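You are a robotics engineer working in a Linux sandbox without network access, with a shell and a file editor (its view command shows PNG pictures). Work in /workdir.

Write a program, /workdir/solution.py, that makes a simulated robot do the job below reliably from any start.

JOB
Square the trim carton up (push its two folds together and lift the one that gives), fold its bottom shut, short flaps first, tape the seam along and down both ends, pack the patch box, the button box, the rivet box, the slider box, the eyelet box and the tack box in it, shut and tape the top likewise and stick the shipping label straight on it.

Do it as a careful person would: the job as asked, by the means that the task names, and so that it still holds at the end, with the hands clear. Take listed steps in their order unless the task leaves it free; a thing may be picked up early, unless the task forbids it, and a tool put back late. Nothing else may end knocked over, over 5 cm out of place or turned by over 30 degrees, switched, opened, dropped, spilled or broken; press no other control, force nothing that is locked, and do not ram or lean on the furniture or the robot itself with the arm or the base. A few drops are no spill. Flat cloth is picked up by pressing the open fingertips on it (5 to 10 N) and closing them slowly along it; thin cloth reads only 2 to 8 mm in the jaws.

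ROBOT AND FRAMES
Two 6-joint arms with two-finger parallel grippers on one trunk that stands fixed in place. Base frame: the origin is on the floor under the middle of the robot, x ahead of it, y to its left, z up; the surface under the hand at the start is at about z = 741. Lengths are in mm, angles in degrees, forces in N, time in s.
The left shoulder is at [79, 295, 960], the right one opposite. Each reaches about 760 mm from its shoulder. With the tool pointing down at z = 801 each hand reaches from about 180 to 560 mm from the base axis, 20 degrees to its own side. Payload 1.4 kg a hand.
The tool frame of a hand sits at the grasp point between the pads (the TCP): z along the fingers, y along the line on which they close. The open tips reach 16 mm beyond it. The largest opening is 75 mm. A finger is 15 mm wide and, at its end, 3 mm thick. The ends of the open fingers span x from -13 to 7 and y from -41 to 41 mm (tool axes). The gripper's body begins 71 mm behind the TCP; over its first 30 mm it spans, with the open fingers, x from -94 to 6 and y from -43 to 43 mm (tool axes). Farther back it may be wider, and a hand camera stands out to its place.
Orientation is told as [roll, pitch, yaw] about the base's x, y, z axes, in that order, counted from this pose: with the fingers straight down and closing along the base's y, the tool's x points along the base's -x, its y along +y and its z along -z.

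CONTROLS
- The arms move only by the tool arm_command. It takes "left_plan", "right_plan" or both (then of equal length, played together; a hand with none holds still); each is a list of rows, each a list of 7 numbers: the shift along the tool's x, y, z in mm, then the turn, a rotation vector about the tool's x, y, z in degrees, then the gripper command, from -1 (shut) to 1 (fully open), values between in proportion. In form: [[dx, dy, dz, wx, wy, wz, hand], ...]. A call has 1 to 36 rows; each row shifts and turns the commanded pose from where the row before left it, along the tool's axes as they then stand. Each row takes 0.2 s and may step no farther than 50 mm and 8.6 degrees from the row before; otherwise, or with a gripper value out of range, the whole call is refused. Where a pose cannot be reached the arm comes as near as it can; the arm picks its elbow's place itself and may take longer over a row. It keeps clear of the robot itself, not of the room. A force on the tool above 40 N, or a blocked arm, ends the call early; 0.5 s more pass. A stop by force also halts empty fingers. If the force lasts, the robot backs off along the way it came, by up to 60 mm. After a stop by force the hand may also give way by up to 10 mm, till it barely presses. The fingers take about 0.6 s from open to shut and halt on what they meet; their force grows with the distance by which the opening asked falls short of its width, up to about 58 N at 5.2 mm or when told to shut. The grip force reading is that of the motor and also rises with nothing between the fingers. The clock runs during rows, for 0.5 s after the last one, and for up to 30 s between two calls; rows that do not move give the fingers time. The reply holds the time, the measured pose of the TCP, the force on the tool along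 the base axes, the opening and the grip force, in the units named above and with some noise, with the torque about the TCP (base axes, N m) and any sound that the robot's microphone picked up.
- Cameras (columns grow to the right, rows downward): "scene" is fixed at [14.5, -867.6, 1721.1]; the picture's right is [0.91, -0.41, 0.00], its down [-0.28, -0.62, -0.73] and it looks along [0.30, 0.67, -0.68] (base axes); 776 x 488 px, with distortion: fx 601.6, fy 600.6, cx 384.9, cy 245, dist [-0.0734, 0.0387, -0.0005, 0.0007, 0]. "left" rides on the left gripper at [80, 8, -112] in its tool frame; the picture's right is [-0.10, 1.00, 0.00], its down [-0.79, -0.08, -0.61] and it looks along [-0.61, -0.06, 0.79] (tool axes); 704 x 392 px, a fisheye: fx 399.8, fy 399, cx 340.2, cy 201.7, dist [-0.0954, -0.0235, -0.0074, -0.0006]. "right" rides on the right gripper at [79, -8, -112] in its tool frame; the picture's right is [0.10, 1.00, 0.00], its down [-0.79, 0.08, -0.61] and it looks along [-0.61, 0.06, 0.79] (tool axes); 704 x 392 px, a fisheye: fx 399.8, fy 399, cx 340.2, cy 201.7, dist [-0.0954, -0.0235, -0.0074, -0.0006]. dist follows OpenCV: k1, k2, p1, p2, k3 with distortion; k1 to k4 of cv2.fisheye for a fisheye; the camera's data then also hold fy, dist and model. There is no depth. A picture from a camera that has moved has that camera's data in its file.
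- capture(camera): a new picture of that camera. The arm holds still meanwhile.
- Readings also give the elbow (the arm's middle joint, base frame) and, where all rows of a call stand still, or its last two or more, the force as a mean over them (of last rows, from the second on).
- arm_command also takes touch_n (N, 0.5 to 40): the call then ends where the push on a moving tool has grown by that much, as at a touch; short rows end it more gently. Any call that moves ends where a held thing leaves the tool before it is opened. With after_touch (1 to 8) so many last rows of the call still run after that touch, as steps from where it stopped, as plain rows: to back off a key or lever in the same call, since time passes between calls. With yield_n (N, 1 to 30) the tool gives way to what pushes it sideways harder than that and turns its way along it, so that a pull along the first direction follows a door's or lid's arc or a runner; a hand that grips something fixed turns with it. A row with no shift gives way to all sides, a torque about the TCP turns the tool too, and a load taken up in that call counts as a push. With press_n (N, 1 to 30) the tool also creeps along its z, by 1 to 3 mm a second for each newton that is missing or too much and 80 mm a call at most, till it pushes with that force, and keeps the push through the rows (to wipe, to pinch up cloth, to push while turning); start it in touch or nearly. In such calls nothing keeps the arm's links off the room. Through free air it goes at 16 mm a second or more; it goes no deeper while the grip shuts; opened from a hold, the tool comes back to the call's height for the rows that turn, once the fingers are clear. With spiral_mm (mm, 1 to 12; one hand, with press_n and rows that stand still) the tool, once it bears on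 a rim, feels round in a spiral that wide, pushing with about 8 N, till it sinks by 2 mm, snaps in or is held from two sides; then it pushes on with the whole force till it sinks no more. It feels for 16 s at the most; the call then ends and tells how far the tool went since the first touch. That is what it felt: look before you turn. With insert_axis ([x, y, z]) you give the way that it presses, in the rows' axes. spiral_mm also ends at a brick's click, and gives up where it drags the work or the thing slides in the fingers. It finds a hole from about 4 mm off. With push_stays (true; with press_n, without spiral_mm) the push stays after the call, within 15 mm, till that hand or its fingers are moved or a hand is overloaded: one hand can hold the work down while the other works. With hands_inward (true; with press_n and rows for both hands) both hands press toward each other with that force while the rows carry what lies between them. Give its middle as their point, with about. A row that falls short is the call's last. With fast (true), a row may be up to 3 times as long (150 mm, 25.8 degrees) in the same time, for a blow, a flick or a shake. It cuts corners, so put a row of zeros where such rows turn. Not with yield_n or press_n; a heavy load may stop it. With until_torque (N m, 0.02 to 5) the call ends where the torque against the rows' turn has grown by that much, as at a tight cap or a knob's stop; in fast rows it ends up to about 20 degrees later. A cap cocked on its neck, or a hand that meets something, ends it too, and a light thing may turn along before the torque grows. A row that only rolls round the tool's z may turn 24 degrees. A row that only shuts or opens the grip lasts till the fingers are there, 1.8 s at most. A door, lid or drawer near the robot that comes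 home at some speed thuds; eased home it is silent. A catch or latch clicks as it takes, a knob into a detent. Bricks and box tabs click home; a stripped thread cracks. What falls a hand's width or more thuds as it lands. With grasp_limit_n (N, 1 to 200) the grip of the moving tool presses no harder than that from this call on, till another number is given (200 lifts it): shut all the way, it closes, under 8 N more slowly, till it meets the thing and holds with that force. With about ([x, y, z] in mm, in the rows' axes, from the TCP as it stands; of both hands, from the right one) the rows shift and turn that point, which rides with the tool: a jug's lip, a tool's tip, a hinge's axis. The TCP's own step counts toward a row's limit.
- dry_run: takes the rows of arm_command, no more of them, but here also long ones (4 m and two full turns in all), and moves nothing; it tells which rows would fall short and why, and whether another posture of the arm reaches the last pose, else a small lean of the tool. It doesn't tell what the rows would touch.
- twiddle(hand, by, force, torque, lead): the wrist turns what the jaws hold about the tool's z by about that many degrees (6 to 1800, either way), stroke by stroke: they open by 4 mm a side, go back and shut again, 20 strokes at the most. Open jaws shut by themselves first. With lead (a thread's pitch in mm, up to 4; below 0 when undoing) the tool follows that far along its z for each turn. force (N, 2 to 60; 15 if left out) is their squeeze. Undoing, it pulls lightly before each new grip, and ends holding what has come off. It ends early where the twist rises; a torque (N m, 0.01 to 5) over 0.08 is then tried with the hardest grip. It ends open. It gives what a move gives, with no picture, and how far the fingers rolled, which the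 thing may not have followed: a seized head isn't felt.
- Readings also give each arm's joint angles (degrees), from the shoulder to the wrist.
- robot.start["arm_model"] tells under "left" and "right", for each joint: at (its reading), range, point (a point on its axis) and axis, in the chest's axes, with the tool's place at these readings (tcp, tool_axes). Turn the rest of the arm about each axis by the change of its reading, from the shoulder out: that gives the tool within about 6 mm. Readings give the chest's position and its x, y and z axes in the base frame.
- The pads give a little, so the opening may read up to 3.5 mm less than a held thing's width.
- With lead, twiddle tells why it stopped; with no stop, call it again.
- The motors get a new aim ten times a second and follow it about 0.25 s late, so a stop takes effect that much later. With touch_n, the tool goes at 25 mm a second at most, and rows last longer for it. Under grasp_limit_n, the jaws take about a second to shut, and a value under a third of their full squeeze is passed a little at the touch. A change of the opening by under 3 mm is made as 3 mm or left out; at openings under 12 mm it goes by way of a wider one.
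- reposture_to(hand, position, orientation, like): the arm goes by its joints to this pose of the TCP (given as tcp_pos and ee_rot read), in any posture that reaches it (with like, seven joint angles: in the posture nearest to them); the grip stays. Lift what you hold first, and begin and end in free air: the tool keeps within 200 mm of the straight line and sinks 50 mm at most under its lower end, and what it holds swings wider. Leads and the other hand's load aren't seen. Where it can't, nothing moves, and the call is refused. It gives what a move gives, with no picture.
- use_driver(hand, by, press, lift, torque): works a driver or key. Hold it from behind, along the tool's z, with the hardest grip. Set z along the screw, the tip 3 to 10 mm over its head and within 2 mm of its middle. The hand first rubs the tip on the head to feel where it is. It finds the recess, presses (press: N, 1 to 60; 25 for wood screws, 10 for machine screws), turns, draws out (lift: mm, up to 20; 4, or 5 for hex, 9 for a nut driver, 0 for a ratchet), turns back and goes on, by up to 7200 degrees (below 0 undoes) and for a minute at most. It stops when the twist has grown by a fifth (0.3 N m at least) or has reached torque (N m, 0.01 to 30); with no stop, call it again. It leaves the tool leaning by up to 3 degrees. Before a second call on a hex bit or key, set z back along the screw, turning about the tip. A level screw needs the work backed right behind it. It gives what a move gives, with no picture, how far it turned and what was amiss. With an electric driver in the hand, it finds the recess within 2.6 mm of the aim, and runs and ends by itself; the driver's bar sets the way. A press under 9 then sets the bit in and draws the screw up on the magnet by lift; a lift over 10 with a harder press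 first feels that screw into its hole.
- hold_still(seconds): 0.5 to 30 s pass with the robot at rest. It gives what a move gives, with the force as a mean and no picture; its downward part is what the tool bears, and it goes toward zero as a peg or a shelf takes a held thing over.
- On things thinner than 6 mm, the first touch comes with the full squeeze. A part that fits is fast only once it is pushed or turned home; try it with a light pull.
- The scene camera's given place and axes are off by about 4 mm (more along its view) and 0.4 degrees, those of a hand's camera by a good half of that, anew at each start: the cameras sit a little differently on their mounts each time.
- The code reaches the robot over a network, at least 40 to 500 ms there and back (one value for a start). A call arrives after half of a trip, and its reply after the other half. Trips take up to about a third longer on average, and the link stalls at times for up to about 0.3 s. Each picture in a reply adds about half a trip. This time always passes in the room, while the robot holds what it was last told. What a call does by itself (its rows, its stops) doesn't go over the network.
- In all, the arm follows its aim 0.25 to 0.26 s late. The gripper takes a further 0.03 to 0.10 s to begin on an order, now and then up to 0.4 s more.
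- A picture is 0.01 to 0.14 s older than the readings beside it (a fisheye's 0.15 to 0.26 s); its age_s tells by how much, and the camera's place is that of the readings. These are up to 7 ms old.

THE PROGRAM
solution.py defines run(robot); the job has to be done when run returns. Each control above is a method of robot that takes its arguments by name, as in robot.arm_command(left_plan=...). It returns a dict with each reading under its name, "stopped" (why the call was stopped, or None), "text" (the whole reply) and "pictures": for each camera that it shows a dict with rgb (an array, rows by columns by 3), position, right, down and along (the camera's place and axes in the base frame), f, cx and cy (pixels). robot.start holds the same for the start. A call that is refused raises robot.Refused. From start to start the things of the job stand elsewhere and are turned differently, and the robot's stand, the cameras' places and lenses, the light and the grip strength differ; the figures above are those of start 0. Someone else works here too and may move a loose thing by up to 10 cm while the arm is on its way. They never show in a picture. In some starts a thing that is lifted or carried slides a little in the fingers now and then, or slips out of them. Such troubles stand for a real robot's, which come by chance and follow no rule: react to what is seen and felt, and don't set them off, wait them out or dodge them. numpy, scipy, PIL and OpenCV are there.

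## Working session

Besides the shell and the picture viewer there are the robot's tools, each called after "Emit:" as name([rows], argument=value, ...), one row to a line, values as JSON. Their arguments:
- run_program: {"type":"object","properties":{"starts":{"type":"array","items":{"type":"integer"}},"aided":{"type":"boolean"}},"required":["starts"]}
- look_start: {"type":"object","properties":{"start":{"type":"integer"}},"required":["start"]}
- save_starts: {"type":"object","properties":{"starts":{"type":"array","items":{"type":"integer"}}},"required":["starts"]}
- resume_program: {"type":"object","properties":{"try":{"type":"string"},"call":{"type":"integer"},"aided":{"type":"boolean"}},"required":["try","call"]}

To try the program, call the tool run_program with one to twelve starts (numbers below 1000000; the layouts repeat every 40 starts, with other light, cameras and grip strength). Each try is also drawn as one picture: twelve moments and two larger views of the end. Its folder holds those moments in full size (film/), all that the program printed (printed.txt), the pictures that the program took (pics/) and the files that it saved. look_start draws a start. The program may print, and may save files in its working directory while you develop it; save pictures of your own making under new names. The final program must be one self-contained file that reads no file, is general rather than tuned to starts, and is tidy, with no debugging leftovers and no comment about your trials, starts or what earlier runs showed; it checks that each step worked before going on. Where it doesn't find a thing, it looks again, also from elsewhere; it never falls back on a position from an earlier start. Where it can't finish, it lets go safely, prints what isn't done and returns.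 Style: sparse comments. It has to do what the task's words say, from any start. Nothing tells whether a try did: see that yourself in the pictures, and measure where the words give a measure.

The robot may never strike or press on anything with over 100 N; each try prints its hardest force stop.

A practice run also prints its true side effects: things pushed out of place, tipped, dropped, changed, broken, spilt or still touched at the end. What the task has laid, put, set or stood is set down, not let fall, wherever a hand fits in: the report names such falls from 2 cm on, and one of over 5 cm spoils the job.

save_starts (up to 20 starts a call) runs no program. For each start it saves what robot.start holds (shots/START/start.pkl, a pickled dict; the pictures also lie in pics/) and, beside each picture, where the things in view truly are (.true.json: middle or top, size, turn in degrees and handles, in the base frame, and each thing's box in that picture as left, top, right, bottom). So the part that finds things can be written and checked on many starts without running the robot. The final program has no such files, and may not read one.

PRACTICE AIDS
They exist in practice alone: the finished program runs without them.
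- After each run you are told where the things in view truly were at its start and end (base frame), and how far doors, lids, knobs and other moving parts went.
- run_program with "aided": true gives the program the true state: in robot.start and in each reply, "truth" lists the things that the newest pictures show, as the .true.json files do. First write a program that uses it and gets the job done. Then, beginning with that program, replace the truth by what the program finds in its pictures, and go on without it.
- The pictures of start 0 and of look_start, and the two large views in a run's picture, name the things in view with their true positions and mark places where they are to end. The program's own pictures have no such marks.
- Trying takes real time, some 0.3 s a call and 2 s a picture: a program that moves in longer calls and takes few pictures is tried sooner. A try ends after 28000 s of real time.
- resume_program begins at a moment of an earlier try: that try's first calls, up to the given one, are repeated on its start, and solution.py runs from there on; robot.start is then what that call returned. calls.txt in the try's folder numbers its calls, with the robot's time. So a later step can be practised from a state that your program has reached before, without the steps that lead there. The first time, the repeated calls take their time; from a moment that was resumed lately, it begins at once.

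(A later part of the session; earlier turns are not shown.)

View /workdir/tmp/m.png

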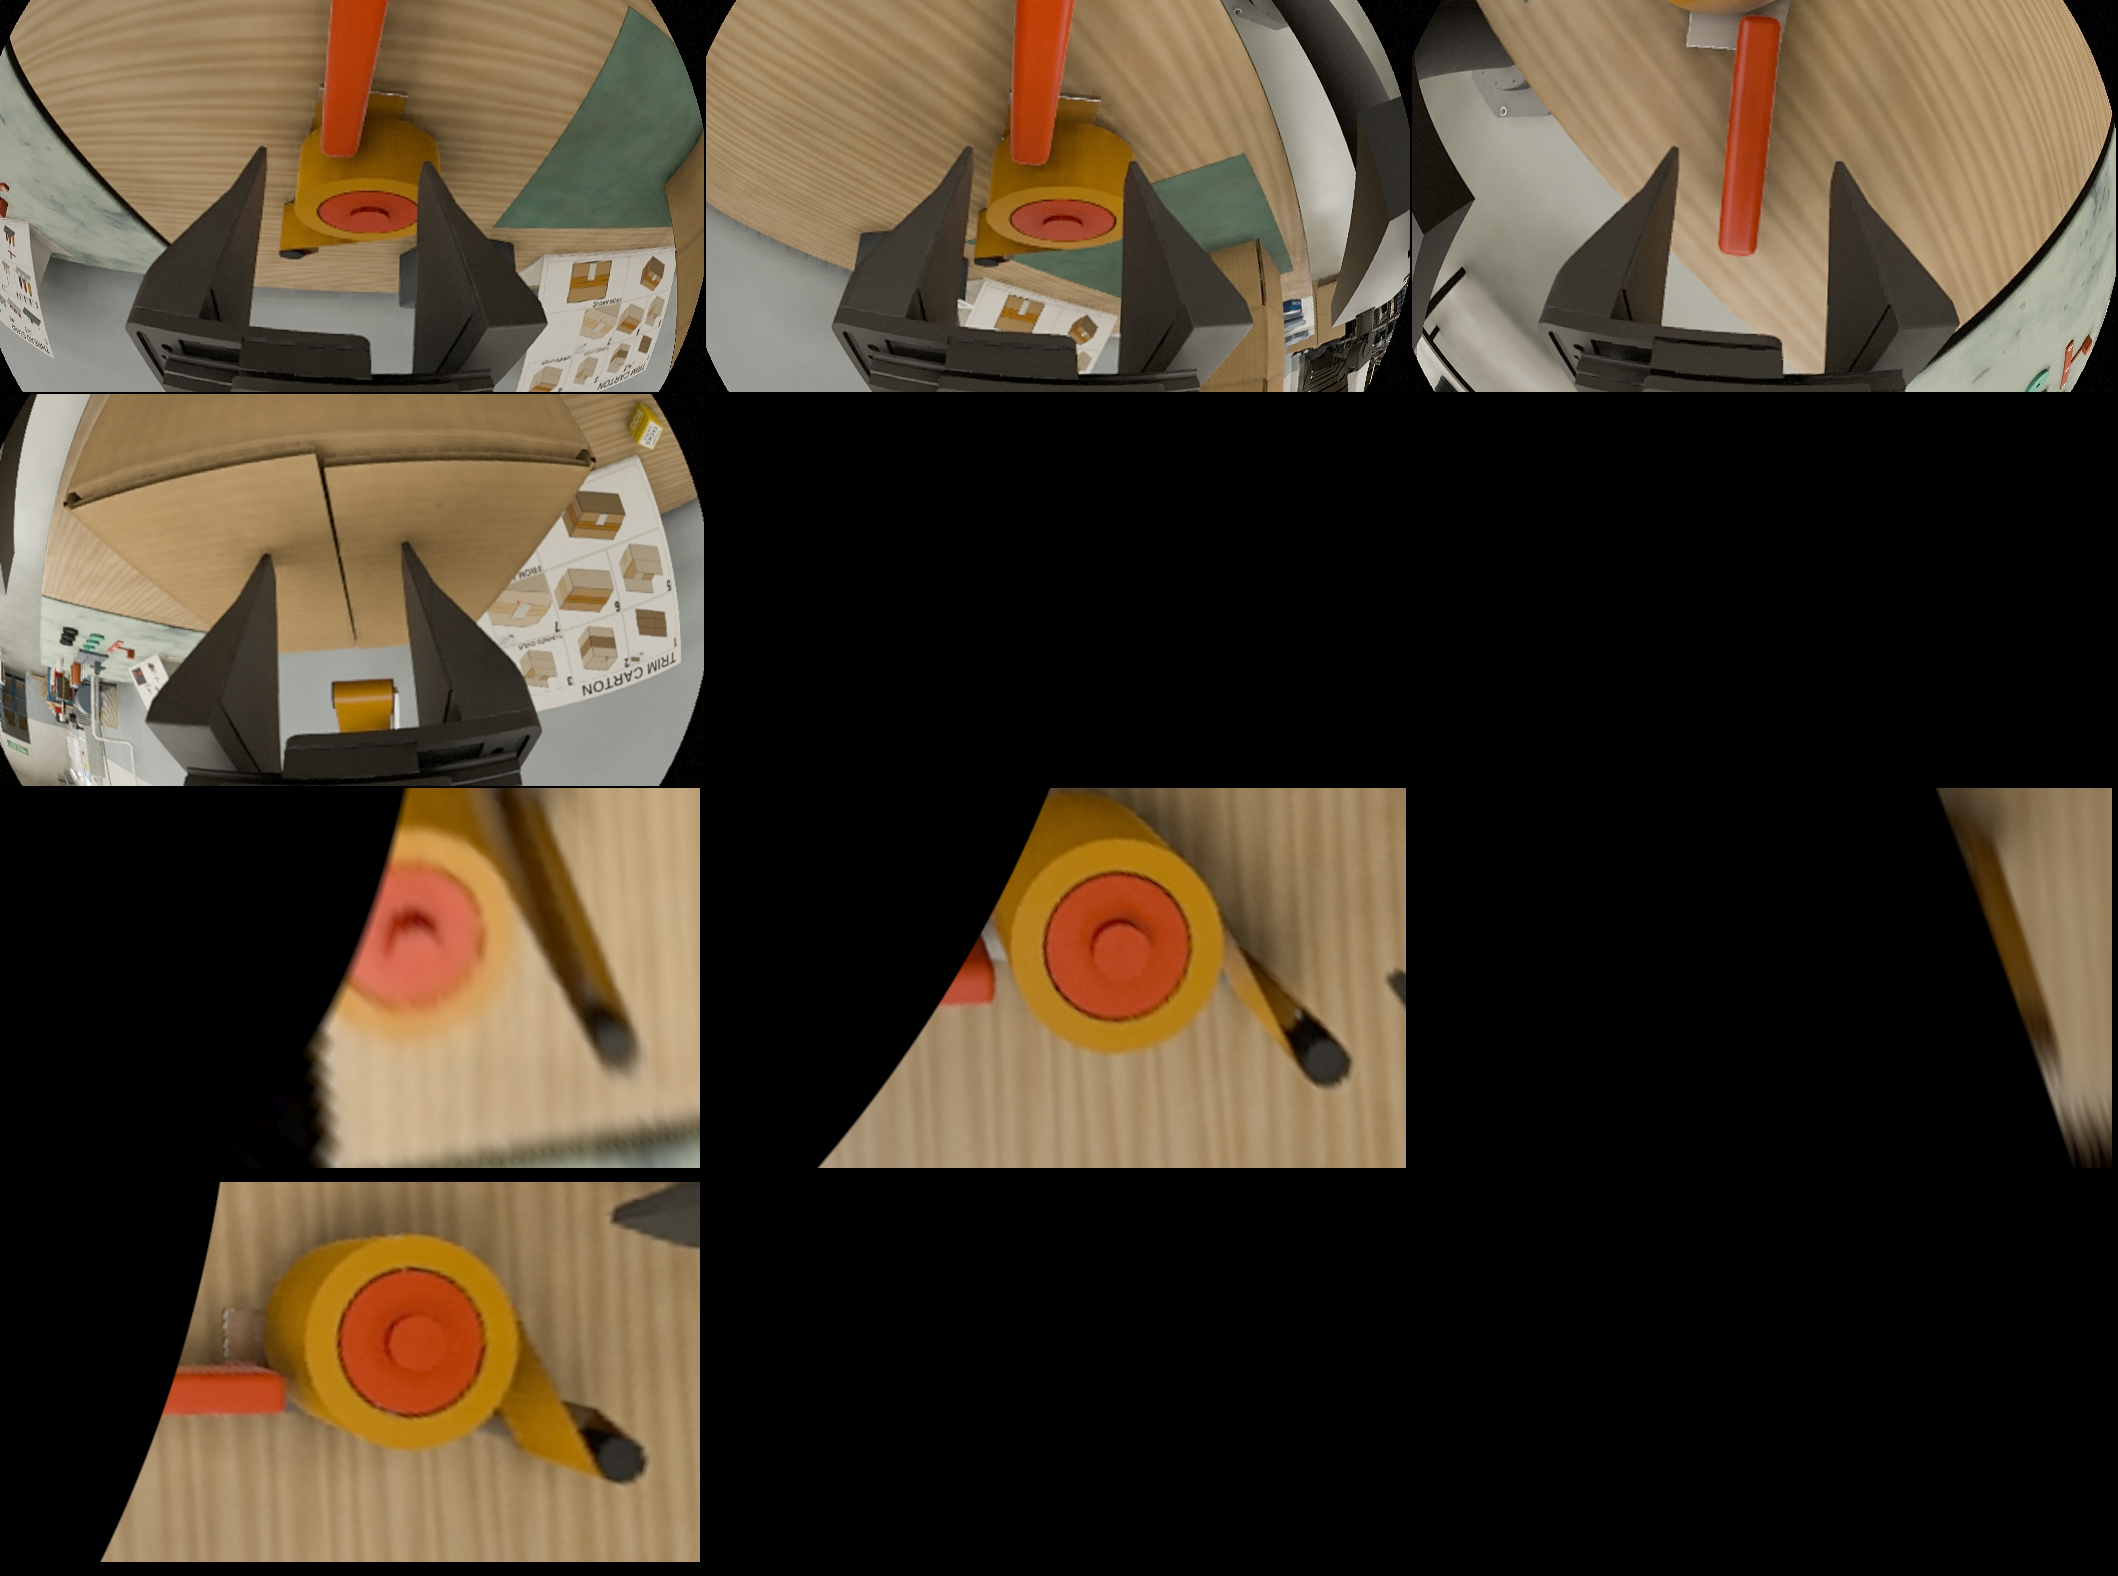

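```bash
cd /workdir; cat > tmp/e.py <<'E'
exec(open('/workdir/tmp/ed.py').read())
open('/workdir/src/e_grips.py','a').write('''

class Taping:
    """Commands for the gun's roller and the left fingertips, measured from the middle of the carton's top."""

    def __init__(self, arms, carton, held):
        self.arms, self.carton, self.held = arms, carton, held
        self.roller, self.trim = held[0] + held[1] @ ROLLER, np.zeros(3)

    def astride(self, along, gap, up=0, aside=0, force=0):
        pose, tip = fingertips_astride(self.carton, along, gap, up, aside)
        return self.arms.bend("left", pose, -EZ * force, tip)

    def beside(self, force, off=0):
        pose, tip = fingertip_on_flap(self.carton, 0, 90, 34, 35, 0, 30, off)
        return self.arms.bend("left", pose, -EZ * force, tip)

    def gun(self, along, up, lean, push=0, lift=0):
        seam = self.carton.seam
        ahead, roll_side = -EZ * cos(lean) - seam * sin(lean), EZ * sin(lean) - seam * cos(lean)
        G = np.column_stack([ahead, roll_side, np.cross(ahead, roll_side)])
        at = self.carton.top() + seam * along + EZ * up + self.trim
        return self.arms.bend("right", holding(self.held, at - G @ ROLLER, G), seam * push + EZ * lift, self.roller)

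    def roll(self, *rows, level=False):
        """Leads the roller on, making up for its sideways drift, and with level also for its height."""
        carton = self.carton
        for row in rows:
            self.arms.go(right=self.gun(*row), step=8)
            miss = carton.top() + carton.seam * row[0] + EZ * row[1] - self.arms.point("right", self.roller)
            self.trim += 0.6 * (carton.across * (miss @ carton.across) + EZ * miss[2] * level)
            note("roll %s" % (row,), REC.job, roller=self.roller)
''')
between('src/g_tape.py','    def tape(self)',None,'''    def tape(self):
        """Up the far end, along the seam and down the near end, while the left hand holds the flaps down."""
        arms, carton, rest = self.arms, self.carton, self.gun
        self.take_gun(-1)
        plan = Taping(arms, carton, self.gun_held)
        arms.travel(left=plan.astride(50, 72, 85), grip=opening(72))
        carton.flaps[[0, 2]] = 90
        del arms.room["carton"]
        arms.go(left=[plan.astride(50, gap, up, 0, force) for up, gap, force in ((50, 72, 2), (35, 62, 12), (18, 52, 15), (0, 48, 17))], step=10)
        self.expect(carton)
        arms.travel(right=plan.gun(-140, 35, -3), speed=0.7, still=2)
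        note("over the seam", self, roller=plan.roller, cams=("left",))
        arms.go(right=[plan.gun(-175, 25, -3), plan.gun(-175, -50, -3)], step=15)
        plan.roll((-155, -56, -3), (-138, -56, -3, 2), (-136, -56, -3, 5), level=True)
        plan.roll((-136, -42, -3, 5, 1), (-136, -27, -3, 5, 1), (-136, -12, -2, 5, 1), (-136, -6, -1, 1.5, 1), (-135, 10, 1, 1, 0), (-122, 13, 3, 1, -2),
                  (-110, 12, 4, 1, -7), (-80, 12, 6, 1, -8), (-48, 12, 7, 1, -10))
        arms.go(left=[plan.astride(60, 48, 12), plan.astride(50, 0, 20, 52), plan.beside(0, 12), plan.beside(16)], step=12)
        plan.roll((-10, 12, 9, 1, -8), (30, 12, 15, 1, -7), (65, 12, 24, 1, -7), (92, 12, 33, 1, -6), (108, 12, 39, 0, -5), (124, 10, 44, 0, -2))
        plan.roll((136, -4, 46), (136, -22, 46), (134, -22, 46, -2), (134, -24, 46, -5, -1), level=True)
        plan.roll(*((134, up, 46, -6, -2) for up in (-36, -49, -62)))
        arms.go(right=[plan.gun(*row) for row in ((134, -62, 46), (150, -62, 42), (165, -60, 35), (175, -54, 30), (175, -10, 25),
                                                  (160, 70, 25), (160, 150, 15))], step=10)
        arms.go(left=plan.beside(0, 60))
        self.put_gun(rest)
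        self.watch()
''')
sub('devlib.py','''a.width("right"))
        for c in cams''','''a.width("right")); G = a.pose("right")[1] @ job.gun_held[1]; text += " lean %.0f" % np.degrees(np.arctan2(-G[:, 0] @ C.seam, -G[2, 0]))
        for c in cams''')
E
python3 tmp/e.py; cat > t3.py <<'E'
def run(robot):
    global SPY
    job = mkjob(robot); a = job.arms; plan = Taping(a, job.carton, job.gun_held)
    p = plan.gun(134, -62, 46, -6, -2); plan.trim += a.cmd["right"][0] + a.cmd["right"][1] @ plan.roller - p[0] - p[1] @ plan.roller
    print(plan.trim); note("start", job, roller=plan.roller)
    for lean in range(42, 9, -4):
        plan.roll((134, -62, lean, -4, -1))
        if "snap" in str(a.last.get("heard")): break
    a.picture("scene")
    plan.roll((134, -62, lean), (155, -62, lean), (170, -40, lean))
    a.picture("scene")
    a.go(left=plan.beside(0, 60)); a.travel(left=ASIDE)
    plan.roll((170, 0, 25), (160, 70, 25), (160, 120, 15))
    job.put_gun(job.gun); job.watch(); inspect(job)
E
V=1 python3 mk.py t3.py 076_start0 264 | cut -c1-140
```

```text
resume 076_start0 264
mock ok, 66 s (cpu 1)
[ 34.8 -68.2  16.5]
#264 start
! #265 r:load-carton6=-14
#265 roll (134, -62, 42, -4, -1)
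! #266 r:load-carton6=-10
#266 roll (134, -62, 38, -4, -1)
! #267 r:load-carton6=-10
#267 roll (134, -62, 34, -4, -1)
! #268 r:load-carton6=-10
#268 roll (134, -62, 30, -4, -1)
! #269 r:load-carton6=-11
#269 roll (134, -62, 26, -4, -1)
! #270 r:load-carton6=-12
#270 roll (134, -62, 22, -4, -1)
! #271 r:load-carton6=-13
#271 roll (134, -62, 18, -4, -1)
! #272 r:load-carton6=-13
#272 roll (134, -62, 14, -4, -1)
! #273 r:load-carton6=-14
#273 roll (134, -62, 10, -4, -1)
! #275 r:load-carton6=-14
#275 roll (134, -62, 10)
! #276 r:load-carton6=-14
#276 roll (155, -62, 10)
! #277 r:load-carton6=-10
#277 roll (170, -40, 10)
! #281 r:load-carton5=-12 r:load-carton6=-12
#281 roll (170, 0, 25)
#282 roll (160, 70, 25)
#283 roll (160, 120, 15)
```

```bash
cd /workdir && wc -l src/*.py devlib.py t*.py mk.py && cat src/a_math.py src/b_arms.py
```

```text
  205 src/a_math.py
  310 src/b_arms.py
   93 src/b_shapes.py
   69 src/c_calib.py
  177 src/e_grips.py
  290 src/f_job.py
   81 src/g_tape.py
  162 src/h_boxes.py
   53 src/i_label.py
   10 src/z_run.py
  199 devlib.py
    3 t1.py
    6 t2.py
   14 t3.py
   92 mk.py
 1764 total
import itertools
import math
from contextlib import contextmanager

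import cv2
import numpy as np
from scipy.optimize import least_squares
from scipy.spatial.distance import cdist
from scipy.spatial.transform import Rotation as Rot

R_DOWN = np.diag([-1.0, 1.0, -1.0])
EX, EY, EZ = np.eye(3)
SIDES = ("left", "right")
OTHER = {"left": "right", "right": "left"}
SIGN = {"left": 1, "right": -1}
TABLE = 741.0
OPEN, SHUT = 1.0, -1.0


class Failed(Exception):
    pass


class Lost(Failed):
    """A thing is not where it was thought to be."""


def cos(deg):
    return math.cos(math.radians(deg))


def sin(deg):
    return math.sin(math.radians(deg))


def norm(v):
    return float(np.linalg.norm(v))


def V(*a):
    return np.array(a, float)


def unit(v):
    v = np.asarray(v, float)
    return v / np.linalg.norm(v)


def turn(axis, deg):
    return Rot.from_rotvec(unit(axis) * math.radians(deg)).as_matrix()


def rz(deg):
    return turn(EZ, deg)


def rpy(r, p, y):
    return Rot.from_euler("xyz", [r, p, y], degrees=True).as_matrix() @ R_DOWN


def to_rpy(R):
    return Rot.from_matrix(R @ R_DOWN.T).as_euler("xyz", degrees=True)


def rotvec(R):
    return np.degrees(Rot.from_matrix(R).as_rotvec())


def from_rotvec(w):
    return Rot.from_rotvec(np.radians(w)).as_matrix()


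def axes(z, x):
    """Tool orientation with fingers along z and the camera side toward x."""
    z = unit(z)
    x = unit(np.asarray(x, float) - z * np.dot(x, z))
    return np.column_stack([x, np.cross(z, x), z])


def wrap(a, period=360.0):
    return (a + period / 2) % period - period / 2


class Kin:
    """Forward and inverse kinematics of one arm, base frame."""
    J = [0, 1, 3, 4, 5, 6]

    def __init__(self, model, chest):
        self.at = np.array(model["at"])[self.J]
        self.lim = np.array(model["range"])[self.J]
        self.pt = np.array(model["point"])[self.J] + chest
        self.ax = np.array([unit(model["axis"][j]) for j in self.J])
        self.tcp = np.array(model["tcp"]) + chest
        self.R0 = Rot.from_matrix(np.array(model["tool_axes"]).T).as_matrix()
        self.K = [np.array([[0, -a[2], a[1]], [a[2], 0, -a[0]], [-a[1], a[0], 0]]) for a in self.ax]
        self.base = np.zeros(3)
        self.sign = np.sign(self.pt[0, 1])

    def chain(self, q):
        R, t = np.eye(3), self.base
        pts, axs = [], []
        for i in range(6):
            pts.append(R @ self.pt[i] + t)
            axs.append(R @ self.ax[i])
            a = math.radians(q[i] - self.at[i])
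            Ri = np.eye(3) + math.sin(a) * self.K[i] + (1 - math.cos(a)) * self.K[i] @ self.K[i]
            t = t + R @ (self.pt[i] - Ri @ self.pt[i])
            R = R @ Ri
        return R @ self.tcp + t, R @ self.R0, np.array(pts), np.array(axs)

    def jac(self, q):
        p, R, pts, axs = self.chain(q)
        return p, R, np.vstack([np.cross(axs, p - pts).T, axs.T])

    def rough(self, p, R):
        """The elbow-up joint angles in closed form, whatever the joints' limits; None if the pose is too far."""
        x, y, z = p + R @ V(-43.7, 0, -166.5) - self.base - V(*self.pt[0, :2], self.pt[1, 2])
        forward, sideways = V(x, y, 0) / math.hypot(x, y), V(-y, x, 0) / math.hypot(x, y)
        pitch = math.atan2(R[:, 2] @ forward, R[2, 2]) % (2 * math.pi)
        x, z = math.hypot(x, y) - 20 - 73.9 * math.sin(pitch), z - 73.9 * math.cos(pitch)
        bend = (x * x + z * z - 264.05 ** 2 - 252.2 ** 2) / (2 * 264.05 * 252.2)
        if abs(bend) > 0.999:
            return None
        bend = math.acos(bend)
        shoulder = math.atan2(x, z) - math.atan2(252.2 * math.sin(bend), 264.05 + 252.2 * math.cos(bend))
        axis = EZ * math.sin(pitch) - forward * math.cos(pitch)
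        q = np.degrees([-self.sign * math.atan2(forward[1], forward[0]), shoulder, bend, pitch - shoulder - bend,
                        math.acos(np.clip(-self.sign * R[:, 2] @ sideways, -1, 1)), self.sign * math.atan2(-R[:, 1] @ axis, -R[:, 0] @ axis)])
        return wrap(q + V(0, 0, 13.74, -13.74, 0, 0))

    def ik(self, p, R, q, n=40):
        q = np.array(q, float)
        W = V(1, 1, 1, 200, 200, 200)
        for _ in range(n):
            pc, Rc, J = self.jac(q)
            e = np.r_[p - pc, Rot.from_matrix(R @ Rc.T).as_rotvec()] * W
            if np.abs(e).max() < 0.05:
                break
            J = J * W[:, None]
            dq = np.degrees(np.linalg.solve(J.T @ J + 50 * np.eye(6), J.T @ e))
            q = np.clip(q + dq * min(1, 25 / np.abs(dq).max()), self.lim[:, 0], self.lim[:, 1])
        return q, float(np.linalg.norm(e))

    def sag(self, q):
        """How far the links and gears give under their own weight, in degrees a joint."""
        p, R, pts, axs = self.chain(q)
        masses = ((1.3, (pts[1] + pts[2]) / 2), (1.0, (pts[2] + pts[3]) / 2), (0.45, (pts[3] + pts[4]) / 2), (0.35, pts[5]),
                  (0.7, p + R @ V(-35, 0, -90)))
        torque = np.zeros(6)
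        for j, (mass, at) in enumerate(masses, 2):
            arm = at - pts[:j]
            torque[:j] += (axs[:j, 1] * arm[:, 0] - axs[:j, 0] * arm[:, 1]) * mass * 0.00981
        return V(0, 0.07, 0, 0.34, 0.55, 0) * torque + V(0, -0.08, 0.13, 0.13, 0.1, 0) * np.tanh(torque / 0.05)

    def margin(self, q):
        return float(np.minimum(q - self.lim[:, 0], self.lim[:, 1] - q).min())


class Cam:
    """One picture with its camera model; R's columns are right, down, along."""

    def __init__(self, pic):
        self.rgb = np.asarray(pic["rgb"])
        self.p = np.array(pic["position"], float)
        self.R = Rot.from_matrix(np.column_stack([pic["right"], pic["down"], pic["along"]])).as_matrix()
        self.f = V(pic["f"], pic.get("fy", pic["f"]))
        self.c = V(pic["cx"], pic["cy"])
        self.k = np.array(pic["dist"], float)
        self.fish = pic["model"] == "fisheye"
        self.h, self.w = self.rgb.shape[:2]

    def local(self, X):
        k = self.k
        if self.fish:
            r = np.hypot(X[..., 0], X[..., 1]) + 1e-9
            t = np.arctan2(r, X[..., 2])
            t2 = np.minimum(t, 1.25) ** 2
            d = t * (1 + t2 * (k[0] + t2 * (k[1] + t2 * (k[2] + t2 * k[3]))))
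            return X[..., :2] * (d / r)[..., None] * self.f + self.c
        z = np.maximum(X[..., 2], 1.0)
        x, y = X[..., 0] / z, X[..., 1] / z
        r2 = np.minimum(x * x + y * y, 1.5)
        s = 1 + r2 * (k[0] + r2 * (k[1] + r2 * k[4]))
        u = x * s + 2 * k[2] * x * y + k[3] * (r2 + 2 * x * x)
        v = y * s + k[2] * (r2 + 2 * y * y) + 2 * k[3] * x * y
        return np.stack([u, v], -1) * self.f + self.c

    def project(self, P):
        return self.local((np.asarray(P, float) - self.p) @ self.R)

    def rays(self, uv):
        uv = np.asarray(uv, float)
        K = np.array([[self.f[0], 0, self.c[0]], [0, self.f[1], self.c[1]], [0, 0, 1]])
        fn = cv2.fisheye.undistortPoints if self.fish else cv2.undistortPoints
        xy = fn(uv.reshape(-1, 1, 2), K, self.k).reshape(uv.shape)
        d = np.concatenate([xy, np.ones(xy.shape[:-1] + (1,))], -1) @ self.R.T
        return d / np.linalg.norm(d, axis=-1, keepdims=True)

    def hit(self, uv, z):
        d = self.rays(uv)
        return self.p + d * ((z - self.p[2]) / d[..., 2])[..., None]

    def sample(self, P, img=None):
        uv = self.project(P).astype(np.float32)
        return cv2.remap(self.rgb if img is None else img, uv[..., 0], uv[..., 1], cv2.INTER_LINEAR)


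# ---------------------------------------------------------------- arms

STIFFNESS = V(80, 80, 80, 10, 10, 10) * 1000
FRICTION = V(0.6, 1.0, 1.0, 0.25, 0.15, 0.15) * 1000
SLACK = V(0.25, 0.62, 0.2, 0.2, 0.25, 0.25)
PLAY = V(-0.45, -0.05, -0.03, -0.06, -0.03, -0.14)
PARK = V(-60, 10, 85, 60, 90, 0)
TIP = V(-3, 0, 16)


def block(centre, half, R=np.eye(3)):
    return np.asarray(centre, float), R, np.asarray(half, float)


def back(pose, by, *grip):
    return (pose[0] - pose[1][:, 2] * by, pose[1], *grip)


def raised(pose, by):
    return (pose[0] + EZ * by, *pose[1:])


def opening(width):
    return min(OPEN, width / 37.5 - 1)


def hand_spheres(width):
    """Rows of x, y, z and radius that cover the hand, in its tool frame."""
    S = []
    for z in (13, -3, -20, -38, -57):
        thick = 1.5 + (16 - z) * 0.155
        for x in np.linspace(6 - thick * 1.3, -10 - (16 - z) * 0.93, 2 + (16 - z) // 22):
            S += [(x, s * (width / 2 + thick), z, thick) for s in (1, -1)]
    S += [(x, y, -86, 16) for x in np.linspace(-80, -8, 4) for y in (-29, 0, 29)]
    S += [(-44, 0, z, 42) for z in (-130, -165)]
    S += [(25, 0, -110, 12), (50, 0, -115, 12), (87, 0, -121, 34)]
    return np.array(S, float)


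class Arms:
    """Moves the arms in true coordinates; a pose is (position, rotation[, grip])."""

    def __init__(self, robot):
        self.robot = robot
        self.last = robot.start
        chest = np.array(robot.start["chest position"])
        self.nominal, self.kin = ({s: Kin(robot.start["arm_model"][s], chest) for s in SIDES} for _ in range(2))
        self.sent = {s: self.reading(s) for s in SIDES}
        self.grip = {s: opening(self.width(s)) for s in SIDES}
        self.slack = {s: np.zeros(6) for s in SIDES}
        self.load = {s: np.zeros((0, 4)) for s in SIDES}
        self.weight = {s: (0.0, np.zeros(3)) for s in SIDES}
        self.room = {"table": [block((700, 0, TABLE - 100), (560, 1500, 100))],
                     "fixed": [block((42, 0, 765), (123, 430, 100)), block((960, 0, 1000), (100, 900, 300)), block((-48, 0, 1200), (45, 45, 400))]}
        self.correct({s: np.zeros(15) for s in SIDES})

    @contextmanager
    def supposing(self, grip, *without):
        """For planning: the fingers stand at grip, and some things don't count as obstacles."""
        room, grips = self.room, self.grip
        self.room, self.grip = {name: group for name, group in room.items() if name not in without}, dict.fromkeys(SIDES, grip)
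        try:
            yield
        finally:
            self.room, self.grip = room, grips

    def correct(self, errors):
        self.error = errors
        for s, e in errors.items():
            self.kin[s].base, self.kin[s].lim = e[6:9], self.nominal[s].lim + e[:6, None] + V(2, -2)
        self.cmd = {s: self.kin[s].chain(self.aim(s))[:2] for s in SIDES}

    def reading(self, s):
        return np.array(self.last[s + "_tcp_pos"], float), rpy(*self.last[s + "_ee_rot"])

    def width(self, s):
        return self.last[s + "_grip_width"]

    def motors(self, s, pose):
        return self.nominal[s].ik(*pose, np.array(self.last[s + "_joint angles"])[Kin.J])[0]

    def droop(self, s, q):
        """How far the motors give under what the hand carries."""
        weight, point = self.weight[s]
        return np.degrees(-weight * self.lever(s, q, point)[2] / STIFFNESS) if weight else 0.0

    def true(self, s, motors):
        q = motors + self.error[s][:6]
        return q + self.kin[s].sag(q)

    def aim(self, s):
        q = self.true(s, self.motors(s, self.sent[s]))
        return q + self.droop(s, q)

    def q(self, s):
        motors = self.motors(s, self.reading(s))
        return self.true(s, motors) + PLAY * (self.motors(s, self.sent[s]) - motors)

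    def pose(self, s):
        return self.kin[s].chain(self.q(s))[:2]

    def point(self, s, point):
        p, R = self.pose(s)
        return p + R @ point

    def solve(self, s, p, R):
        """Joint angles for a pose, or None."""
        q = self.kin[s].rough(p, R)
        if q is None or self.kin[s].margin(q) < -0.5:
            return None
        q, miss = self.kin[s].ik(p, R, q)
        return q if miss < 0.5 else None

    def ease(self, s, poses, floor=-99):
        """The least room, in the joints and around the arm, along a row of poses; gives up at floor."""
        qs = [self.kin[s].rough(*pose[:2]) for pose in poses]
        least = min(-99 if q is None else min(self.kin[s].margin(q), q[2] - 22) for q in qs)
        for q in qs:
            if least > floor:
                least = min(least, 2 * self.clearance({OTHER[s]: PARK, s: q}, [s]))
        return least

    def easiest(self, s, options, enough=99):
        """Of (choice, poses) pairs, the room and the choice of the first with enough room, else of the one with most."""
        best = -99, None
        for choice, poses in options:
            room = self.ease(s, poses, best[0]) if best[0] < enough else -99
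            if room > best[0]:
                best = room, choice
        return best

    def lever(self, s, q, point):
        _, R, J = self.kin[s].jac(q)
        return J[:3] + np.cross(J[3:].T, R @ point).T

    def force(self, s, point):
        """The force that the hand exerts at a point of the tool, from how far the joints lag."""
        q = self.true(s, self.motors(s, self.reading(s)))
        torque = STIFFNESS * np.radians(self.aim(s) - q)
        return np.linalg.lstsq(self.lever(s, q, point).T / FRICTION[:, None], torque / FRICTION, rcond=None)[0]

    def bend(self, s, pose, force, point):
        """The command that brings the soft arm to a pose while it exerts a force there."""
        q = self.solve(s, pose[0], pose[1])
        if q is None:
            raise Failed("a pose is out of reach")
        kin = self.kin[s]
        q = np.clip(q + np.degrees(self.lever(s, q, point).T @ force / STIFFNESS), kin.lim[:, 0] + 1, kin.lim[:, 1] - 1)
        return (*kin.chain(q)[:2], *pose[2:])

    def play(self, paths, **options):
        """Sends one row for each pose; returns why it was stopped, if it was."""
        orders = {s: [] for s in paths}
        for s, path in paths.items():
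            q = self.aim(s)
            for p, R, _ in path:
                before, (q, miss) = q, self.kin[s].ik(p, R, q)
                if miss > 1.5:
                    raise Failed("a pose is out of reach")
                self.slack[s] = np.clip(self.slack[s] + q - before, -SLACK, SLACK)
                orders[s].append(self.nominal[s].chain(q - self.error[s][:6] - self.kin[s].sag(q) - self.droop(s, q))[:2])
        for first in range(0, max(map(len, paths.values())), 36):
            plans = {s + "_plan": [] for s in paths}
            for s, path in paths.items():
                for (p, R), (*pose, grip) in zip(orders[s][first:first + 36], path[first:first + 36]):
                    p0, R0 = self.sent[s]
                    row = np.r_[R0.T @ (p - p0), rotvec(R0.T @ R)]
                    row *= min(1, 49.5 / (norm(row[:3]) + 1e-9), 8.5 / (norm(row[3:]) + 1e-9)) * (norm(row) > 0.2)
                    plans[s + "_plan"].append([*row.tolist(), float(np.clip(grip, SHUT, OPEN))])
                    self.sent[s] = p0 + R0 @ row[:3], R0 @ from_rotvec(row[3:])
                    self.cmd[s], self.grip[s] = tuple(pose), grip
            self.last = self.robot.arm_command(**plans, **options)
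            stopped = self.last["stopped"] or ("held back" if "would meet" in self.last["text"] else None)
            if stopped:
                self.sent.update({s: self.reading(s) for s in paths})
                self.correct(self.error)
                if "left the tool" in stopped:
                    raise Lost("a held thing slipped out of the fingers")
                return stopped
        return None

    def go(self, step=30, rows=1, **options):
        """Straight lines through the poses given under left and right, in step with each other."""
        ways = {s: options.pop(s) for s in SIDES if s in options}
        ways = {s: w if isinstance(w, list) else [w] for s, w in ways.items()}
        at = {s: (*self.cmd[s], self.grip[s]) for s in ways}
        paths = {s: [] for s in ways}
        for k in range(max(map(len, ways.values()))):
            to = {s: (*w[min(k, len(w) - 1)], at[s][2])[:3] for s, w in ways.items()}
            spin = {s: rotvec(at[s][1].T @ to[s][1]) for s in ways}
            n = max([rows] + [math.ceil(max(norm(to[s][0] - at[s][0]) / step, norm(spin[s]) / min(8, step / 2))) for s in ways])
            for s in ways:
                paths[s] += [(at[s][0] + (to[s][0] - at[s][0]) * i / n, at[s][1] @ from_rotvec(spin[s] * i / n), to[s][2])
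                             for i in range(1, n + 1)]
            at = to
        return self.play(paths, **options)

    def reach(self, s, pose, tries=1, step=15, tolerance=1.5):
        """Goes straight to a pose, making up for each joint's lag and friction; returns by how much it was missed."""
        goal = self.solve(s, pose[0], pose[1])
        if goal is None:
            raise Failed("a pose is out of reach")
        for _ in range(tries):
            way = goal - self.q(s)
            lead = (SLACK * np.clip(way / 0.3, -1, 1) - self.slack[s]) * (way * self.slack[s] < 0.5 * SLACK * np.abs(way)) * (np.abs(way) > 0.12)
            order = goal + np.clip(self.aim(s) - self.q(s) + 0.8 * lead, -3, 3)
            self.go(step=step, rows=2, **{s: (*self.kin[s].chain(order)[:2], *pose[2:])})
            miss = self.pose(s)[0] - pose[0]
            if norm(miss) < tolerance:
                break
        return miss

    def jaws(self, s, grip, **options):
        self.go(rows=3, **{s: (*self.cmd[s], grip)}, **options)
        return self.width(s)

    def spheres(self, s, q):
        p, R, joints, axs = self.kin[s].chain(q)
        hand = np.vstack([hand_spheres(37.5 * (self.grip[s] + 1)), self.load[s]])
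        links = np.vstack([joints[4] + axs[4] * 22, (joints[3] + joints[4]) / 2, np.linspace(joints[3], joints[2], 7),
                           np.linspace(joints[2], joints[1], 5)[1:], [joints[0] + EZ * z for z in (-10, -70)]])
        return np.vstack([hand[:, :3] @ R.T + p, links]), np.r_[hand[:, 3], np.full(len(links), 38)]

    def clearance(self, qs, moving):
        boxes = [b for group in self.room.values() for b in group]
        centre, turned, half = (np.array(a) for a in zip(*boxes))
        body = {s: self.spheres(s, q) for s, q in qs.items()}
        (P, r), (Q, t) = body["left"], body["right"]
        least = (cdist(P, Q) - r[:, None] - t).min() - 20
        for s in moving:
            P, r = body[s]
            outside = np.abs(np.einsum("bpi,bij->bpj", P[:-2] - centre[:, None], turned)) - half[:, None]
            least = min(least, (np.linalg.norm(np.maximum(outside, 0), axis=2) - r[:-2]).min(),
                        (cdist(P[:-13], P[-6:]) - r[:-13, None] - r[-6:]).min())
        return least

    def route(self, goals, margin, tries):
        """A smooth curve in joint space that keeps clear of the room and the other arm."""
        now = {s: self.aim(s) for s in SIDES}
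        ends = [self.clearance(now, goals), self.clearance({**now, **goals}, goals)]
        if ends[1] < 0:
            return None
        rng = np.random.default_rng(0)
        for attempt in range(tries):
            spread = V(22, 14, 22, 35, 35, 30) * min(1.5, attempt / 30)
            knots = {s: np.array([now[s], *np.clip([now[s] + (q - now[s]) * f + rng.normal(size=6) * spread for f in (1 / 3, 2 / 3)],
                                                  self.kin[s].lim[:, 0] + 4, self.kin[s].lim[:, 1] - 4), q]) for s, q in goals.items()}

            def curve(t, knots=knots):
                return {s: V((1 - t) ** 3, 3 * t * (1 - t) ** 2, 3 * t * t * (1 - t), t ** 3) @ k for s, k in knots.items()}

            if all(self.clearance({**now, **curve(t)}, goals) >= min(margin, ends[0] - 3 + 100 * t, ends[1] - 3 + 100 * (1 - t))
                   for t in (np.arange(1, 37) * 17 % 37) / 37):
                return curve
        return None

    def travel(self, speed=1.0, margin=28, grip=None, still=0, **targets):
        """Moves through free air to poses or joint angles; a new grip is taken on the way."""
        goals = {s: t if isinstance(t, np.ndarray) else self.solve(s, t[0], t[1]) for s, t in targets.items()}
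        if any(q is None for q in goals.values()):
            raise Failed("a pose is out of reach")
        grips = {s: self.grip[s] if grip is None else grip[s] if isinstance(grip, dict) else grip for s in goals}
        self.grip.update({s: max(self.grip[s], g) for s, g in grips.items()})
        curve = self.route(goals, margin, 150 if len(goals) > 1 else 500)
        if curve is None and len(goals) > 1:
            for s, q in goals.items():
                self.travel(speed, margin, grips[s], still, **{s: q})
            return
        curve = curve or self.route(goals, margin / 2, 500)
        if curve is None:
            raise Failed("no free way for the arm")
        fine = np.linspace(0, 1, 41)
        poses = [[self.kin[s].chain(q)[:2] for s, q in curve(t).items()] for t in fine]
        length = np.cumsum([0] + [1e-6 + max(max(norm(b[0] - a[0]) / 44, norm(rotvec(a[1].T @ b[1])) / 7.5) for a, b in zip(*pair))
                                  for pair in zip(poses, poses[1:])])
        pace = np.ones(math.ceil(length[-1] / speed) + 1)
        pace[[0, -1]] = 0.5
        times = np.r_[np.interp(np.cumsum(pace) / pace.sum() * length[-1], length, fine), np.ones(still)]
        if self.play({s: [(*self.kin[s].chain(curve(t)[s])[:2], grips[s]) for t in times] for s in goals}):
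            raise Failed("an arm was stopped on its way")
        # The summed-up rows drift from the robot's own aim; free air shows by how much.
        for s in goals:
            if not self.weight[s][0]:
                summed = self.motors(s, self.sent[s])
                self.sent[s] = self.nominal[s].chain(summed + 0.2 * (self.motors(s, self.reading(s)) + self.slack[s] - summed))[:2]
        self.correct(self.error)

    def picture(self, camera):
        reply = self.robot.capture(camera=camera)
        self.last = {**self.last, **reply}
        cam = Cam(reply["pictures"][camera])
        if camera in SIDES:
            p, R = self.reading(camera)
            cam.side, cam.joints = camera, self.q(camera) - self.error[camera][:6]
            cam.mount = R.T @ (cam.p - p), R.T @ cam.R
            cam.p, cam.R = camera_pose(self.nominal[camera], cam, self.error[camera])
        cam.robot = np.vstack([np.column_stack(self.spheres(s, self.q(s))) for s in SIDES if s != camera])
        return cam

    def gaze(self, s, eye, at, spin=0):
        """Joint angles that put a hand camera at eye, with the point at above the fingertips in its picture."""
        R = turn(at - eye, spin) @ axes(at - eye, EZ * (at - eye)[2]) @ turn(EY, 22)
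        return self.solve(s, eye - R @ V(80, 8 * SIGN[s], -112), R)


def camera_pose(kin, cam, error):
    p, R = kin.chain(cam.joints + error[:6])[:2]
    return p + error[6:9] + R @ (cam.mount[0] + error[9:12]), R @ from_rotvec(error[12:]) @ cam.mount[1]
```

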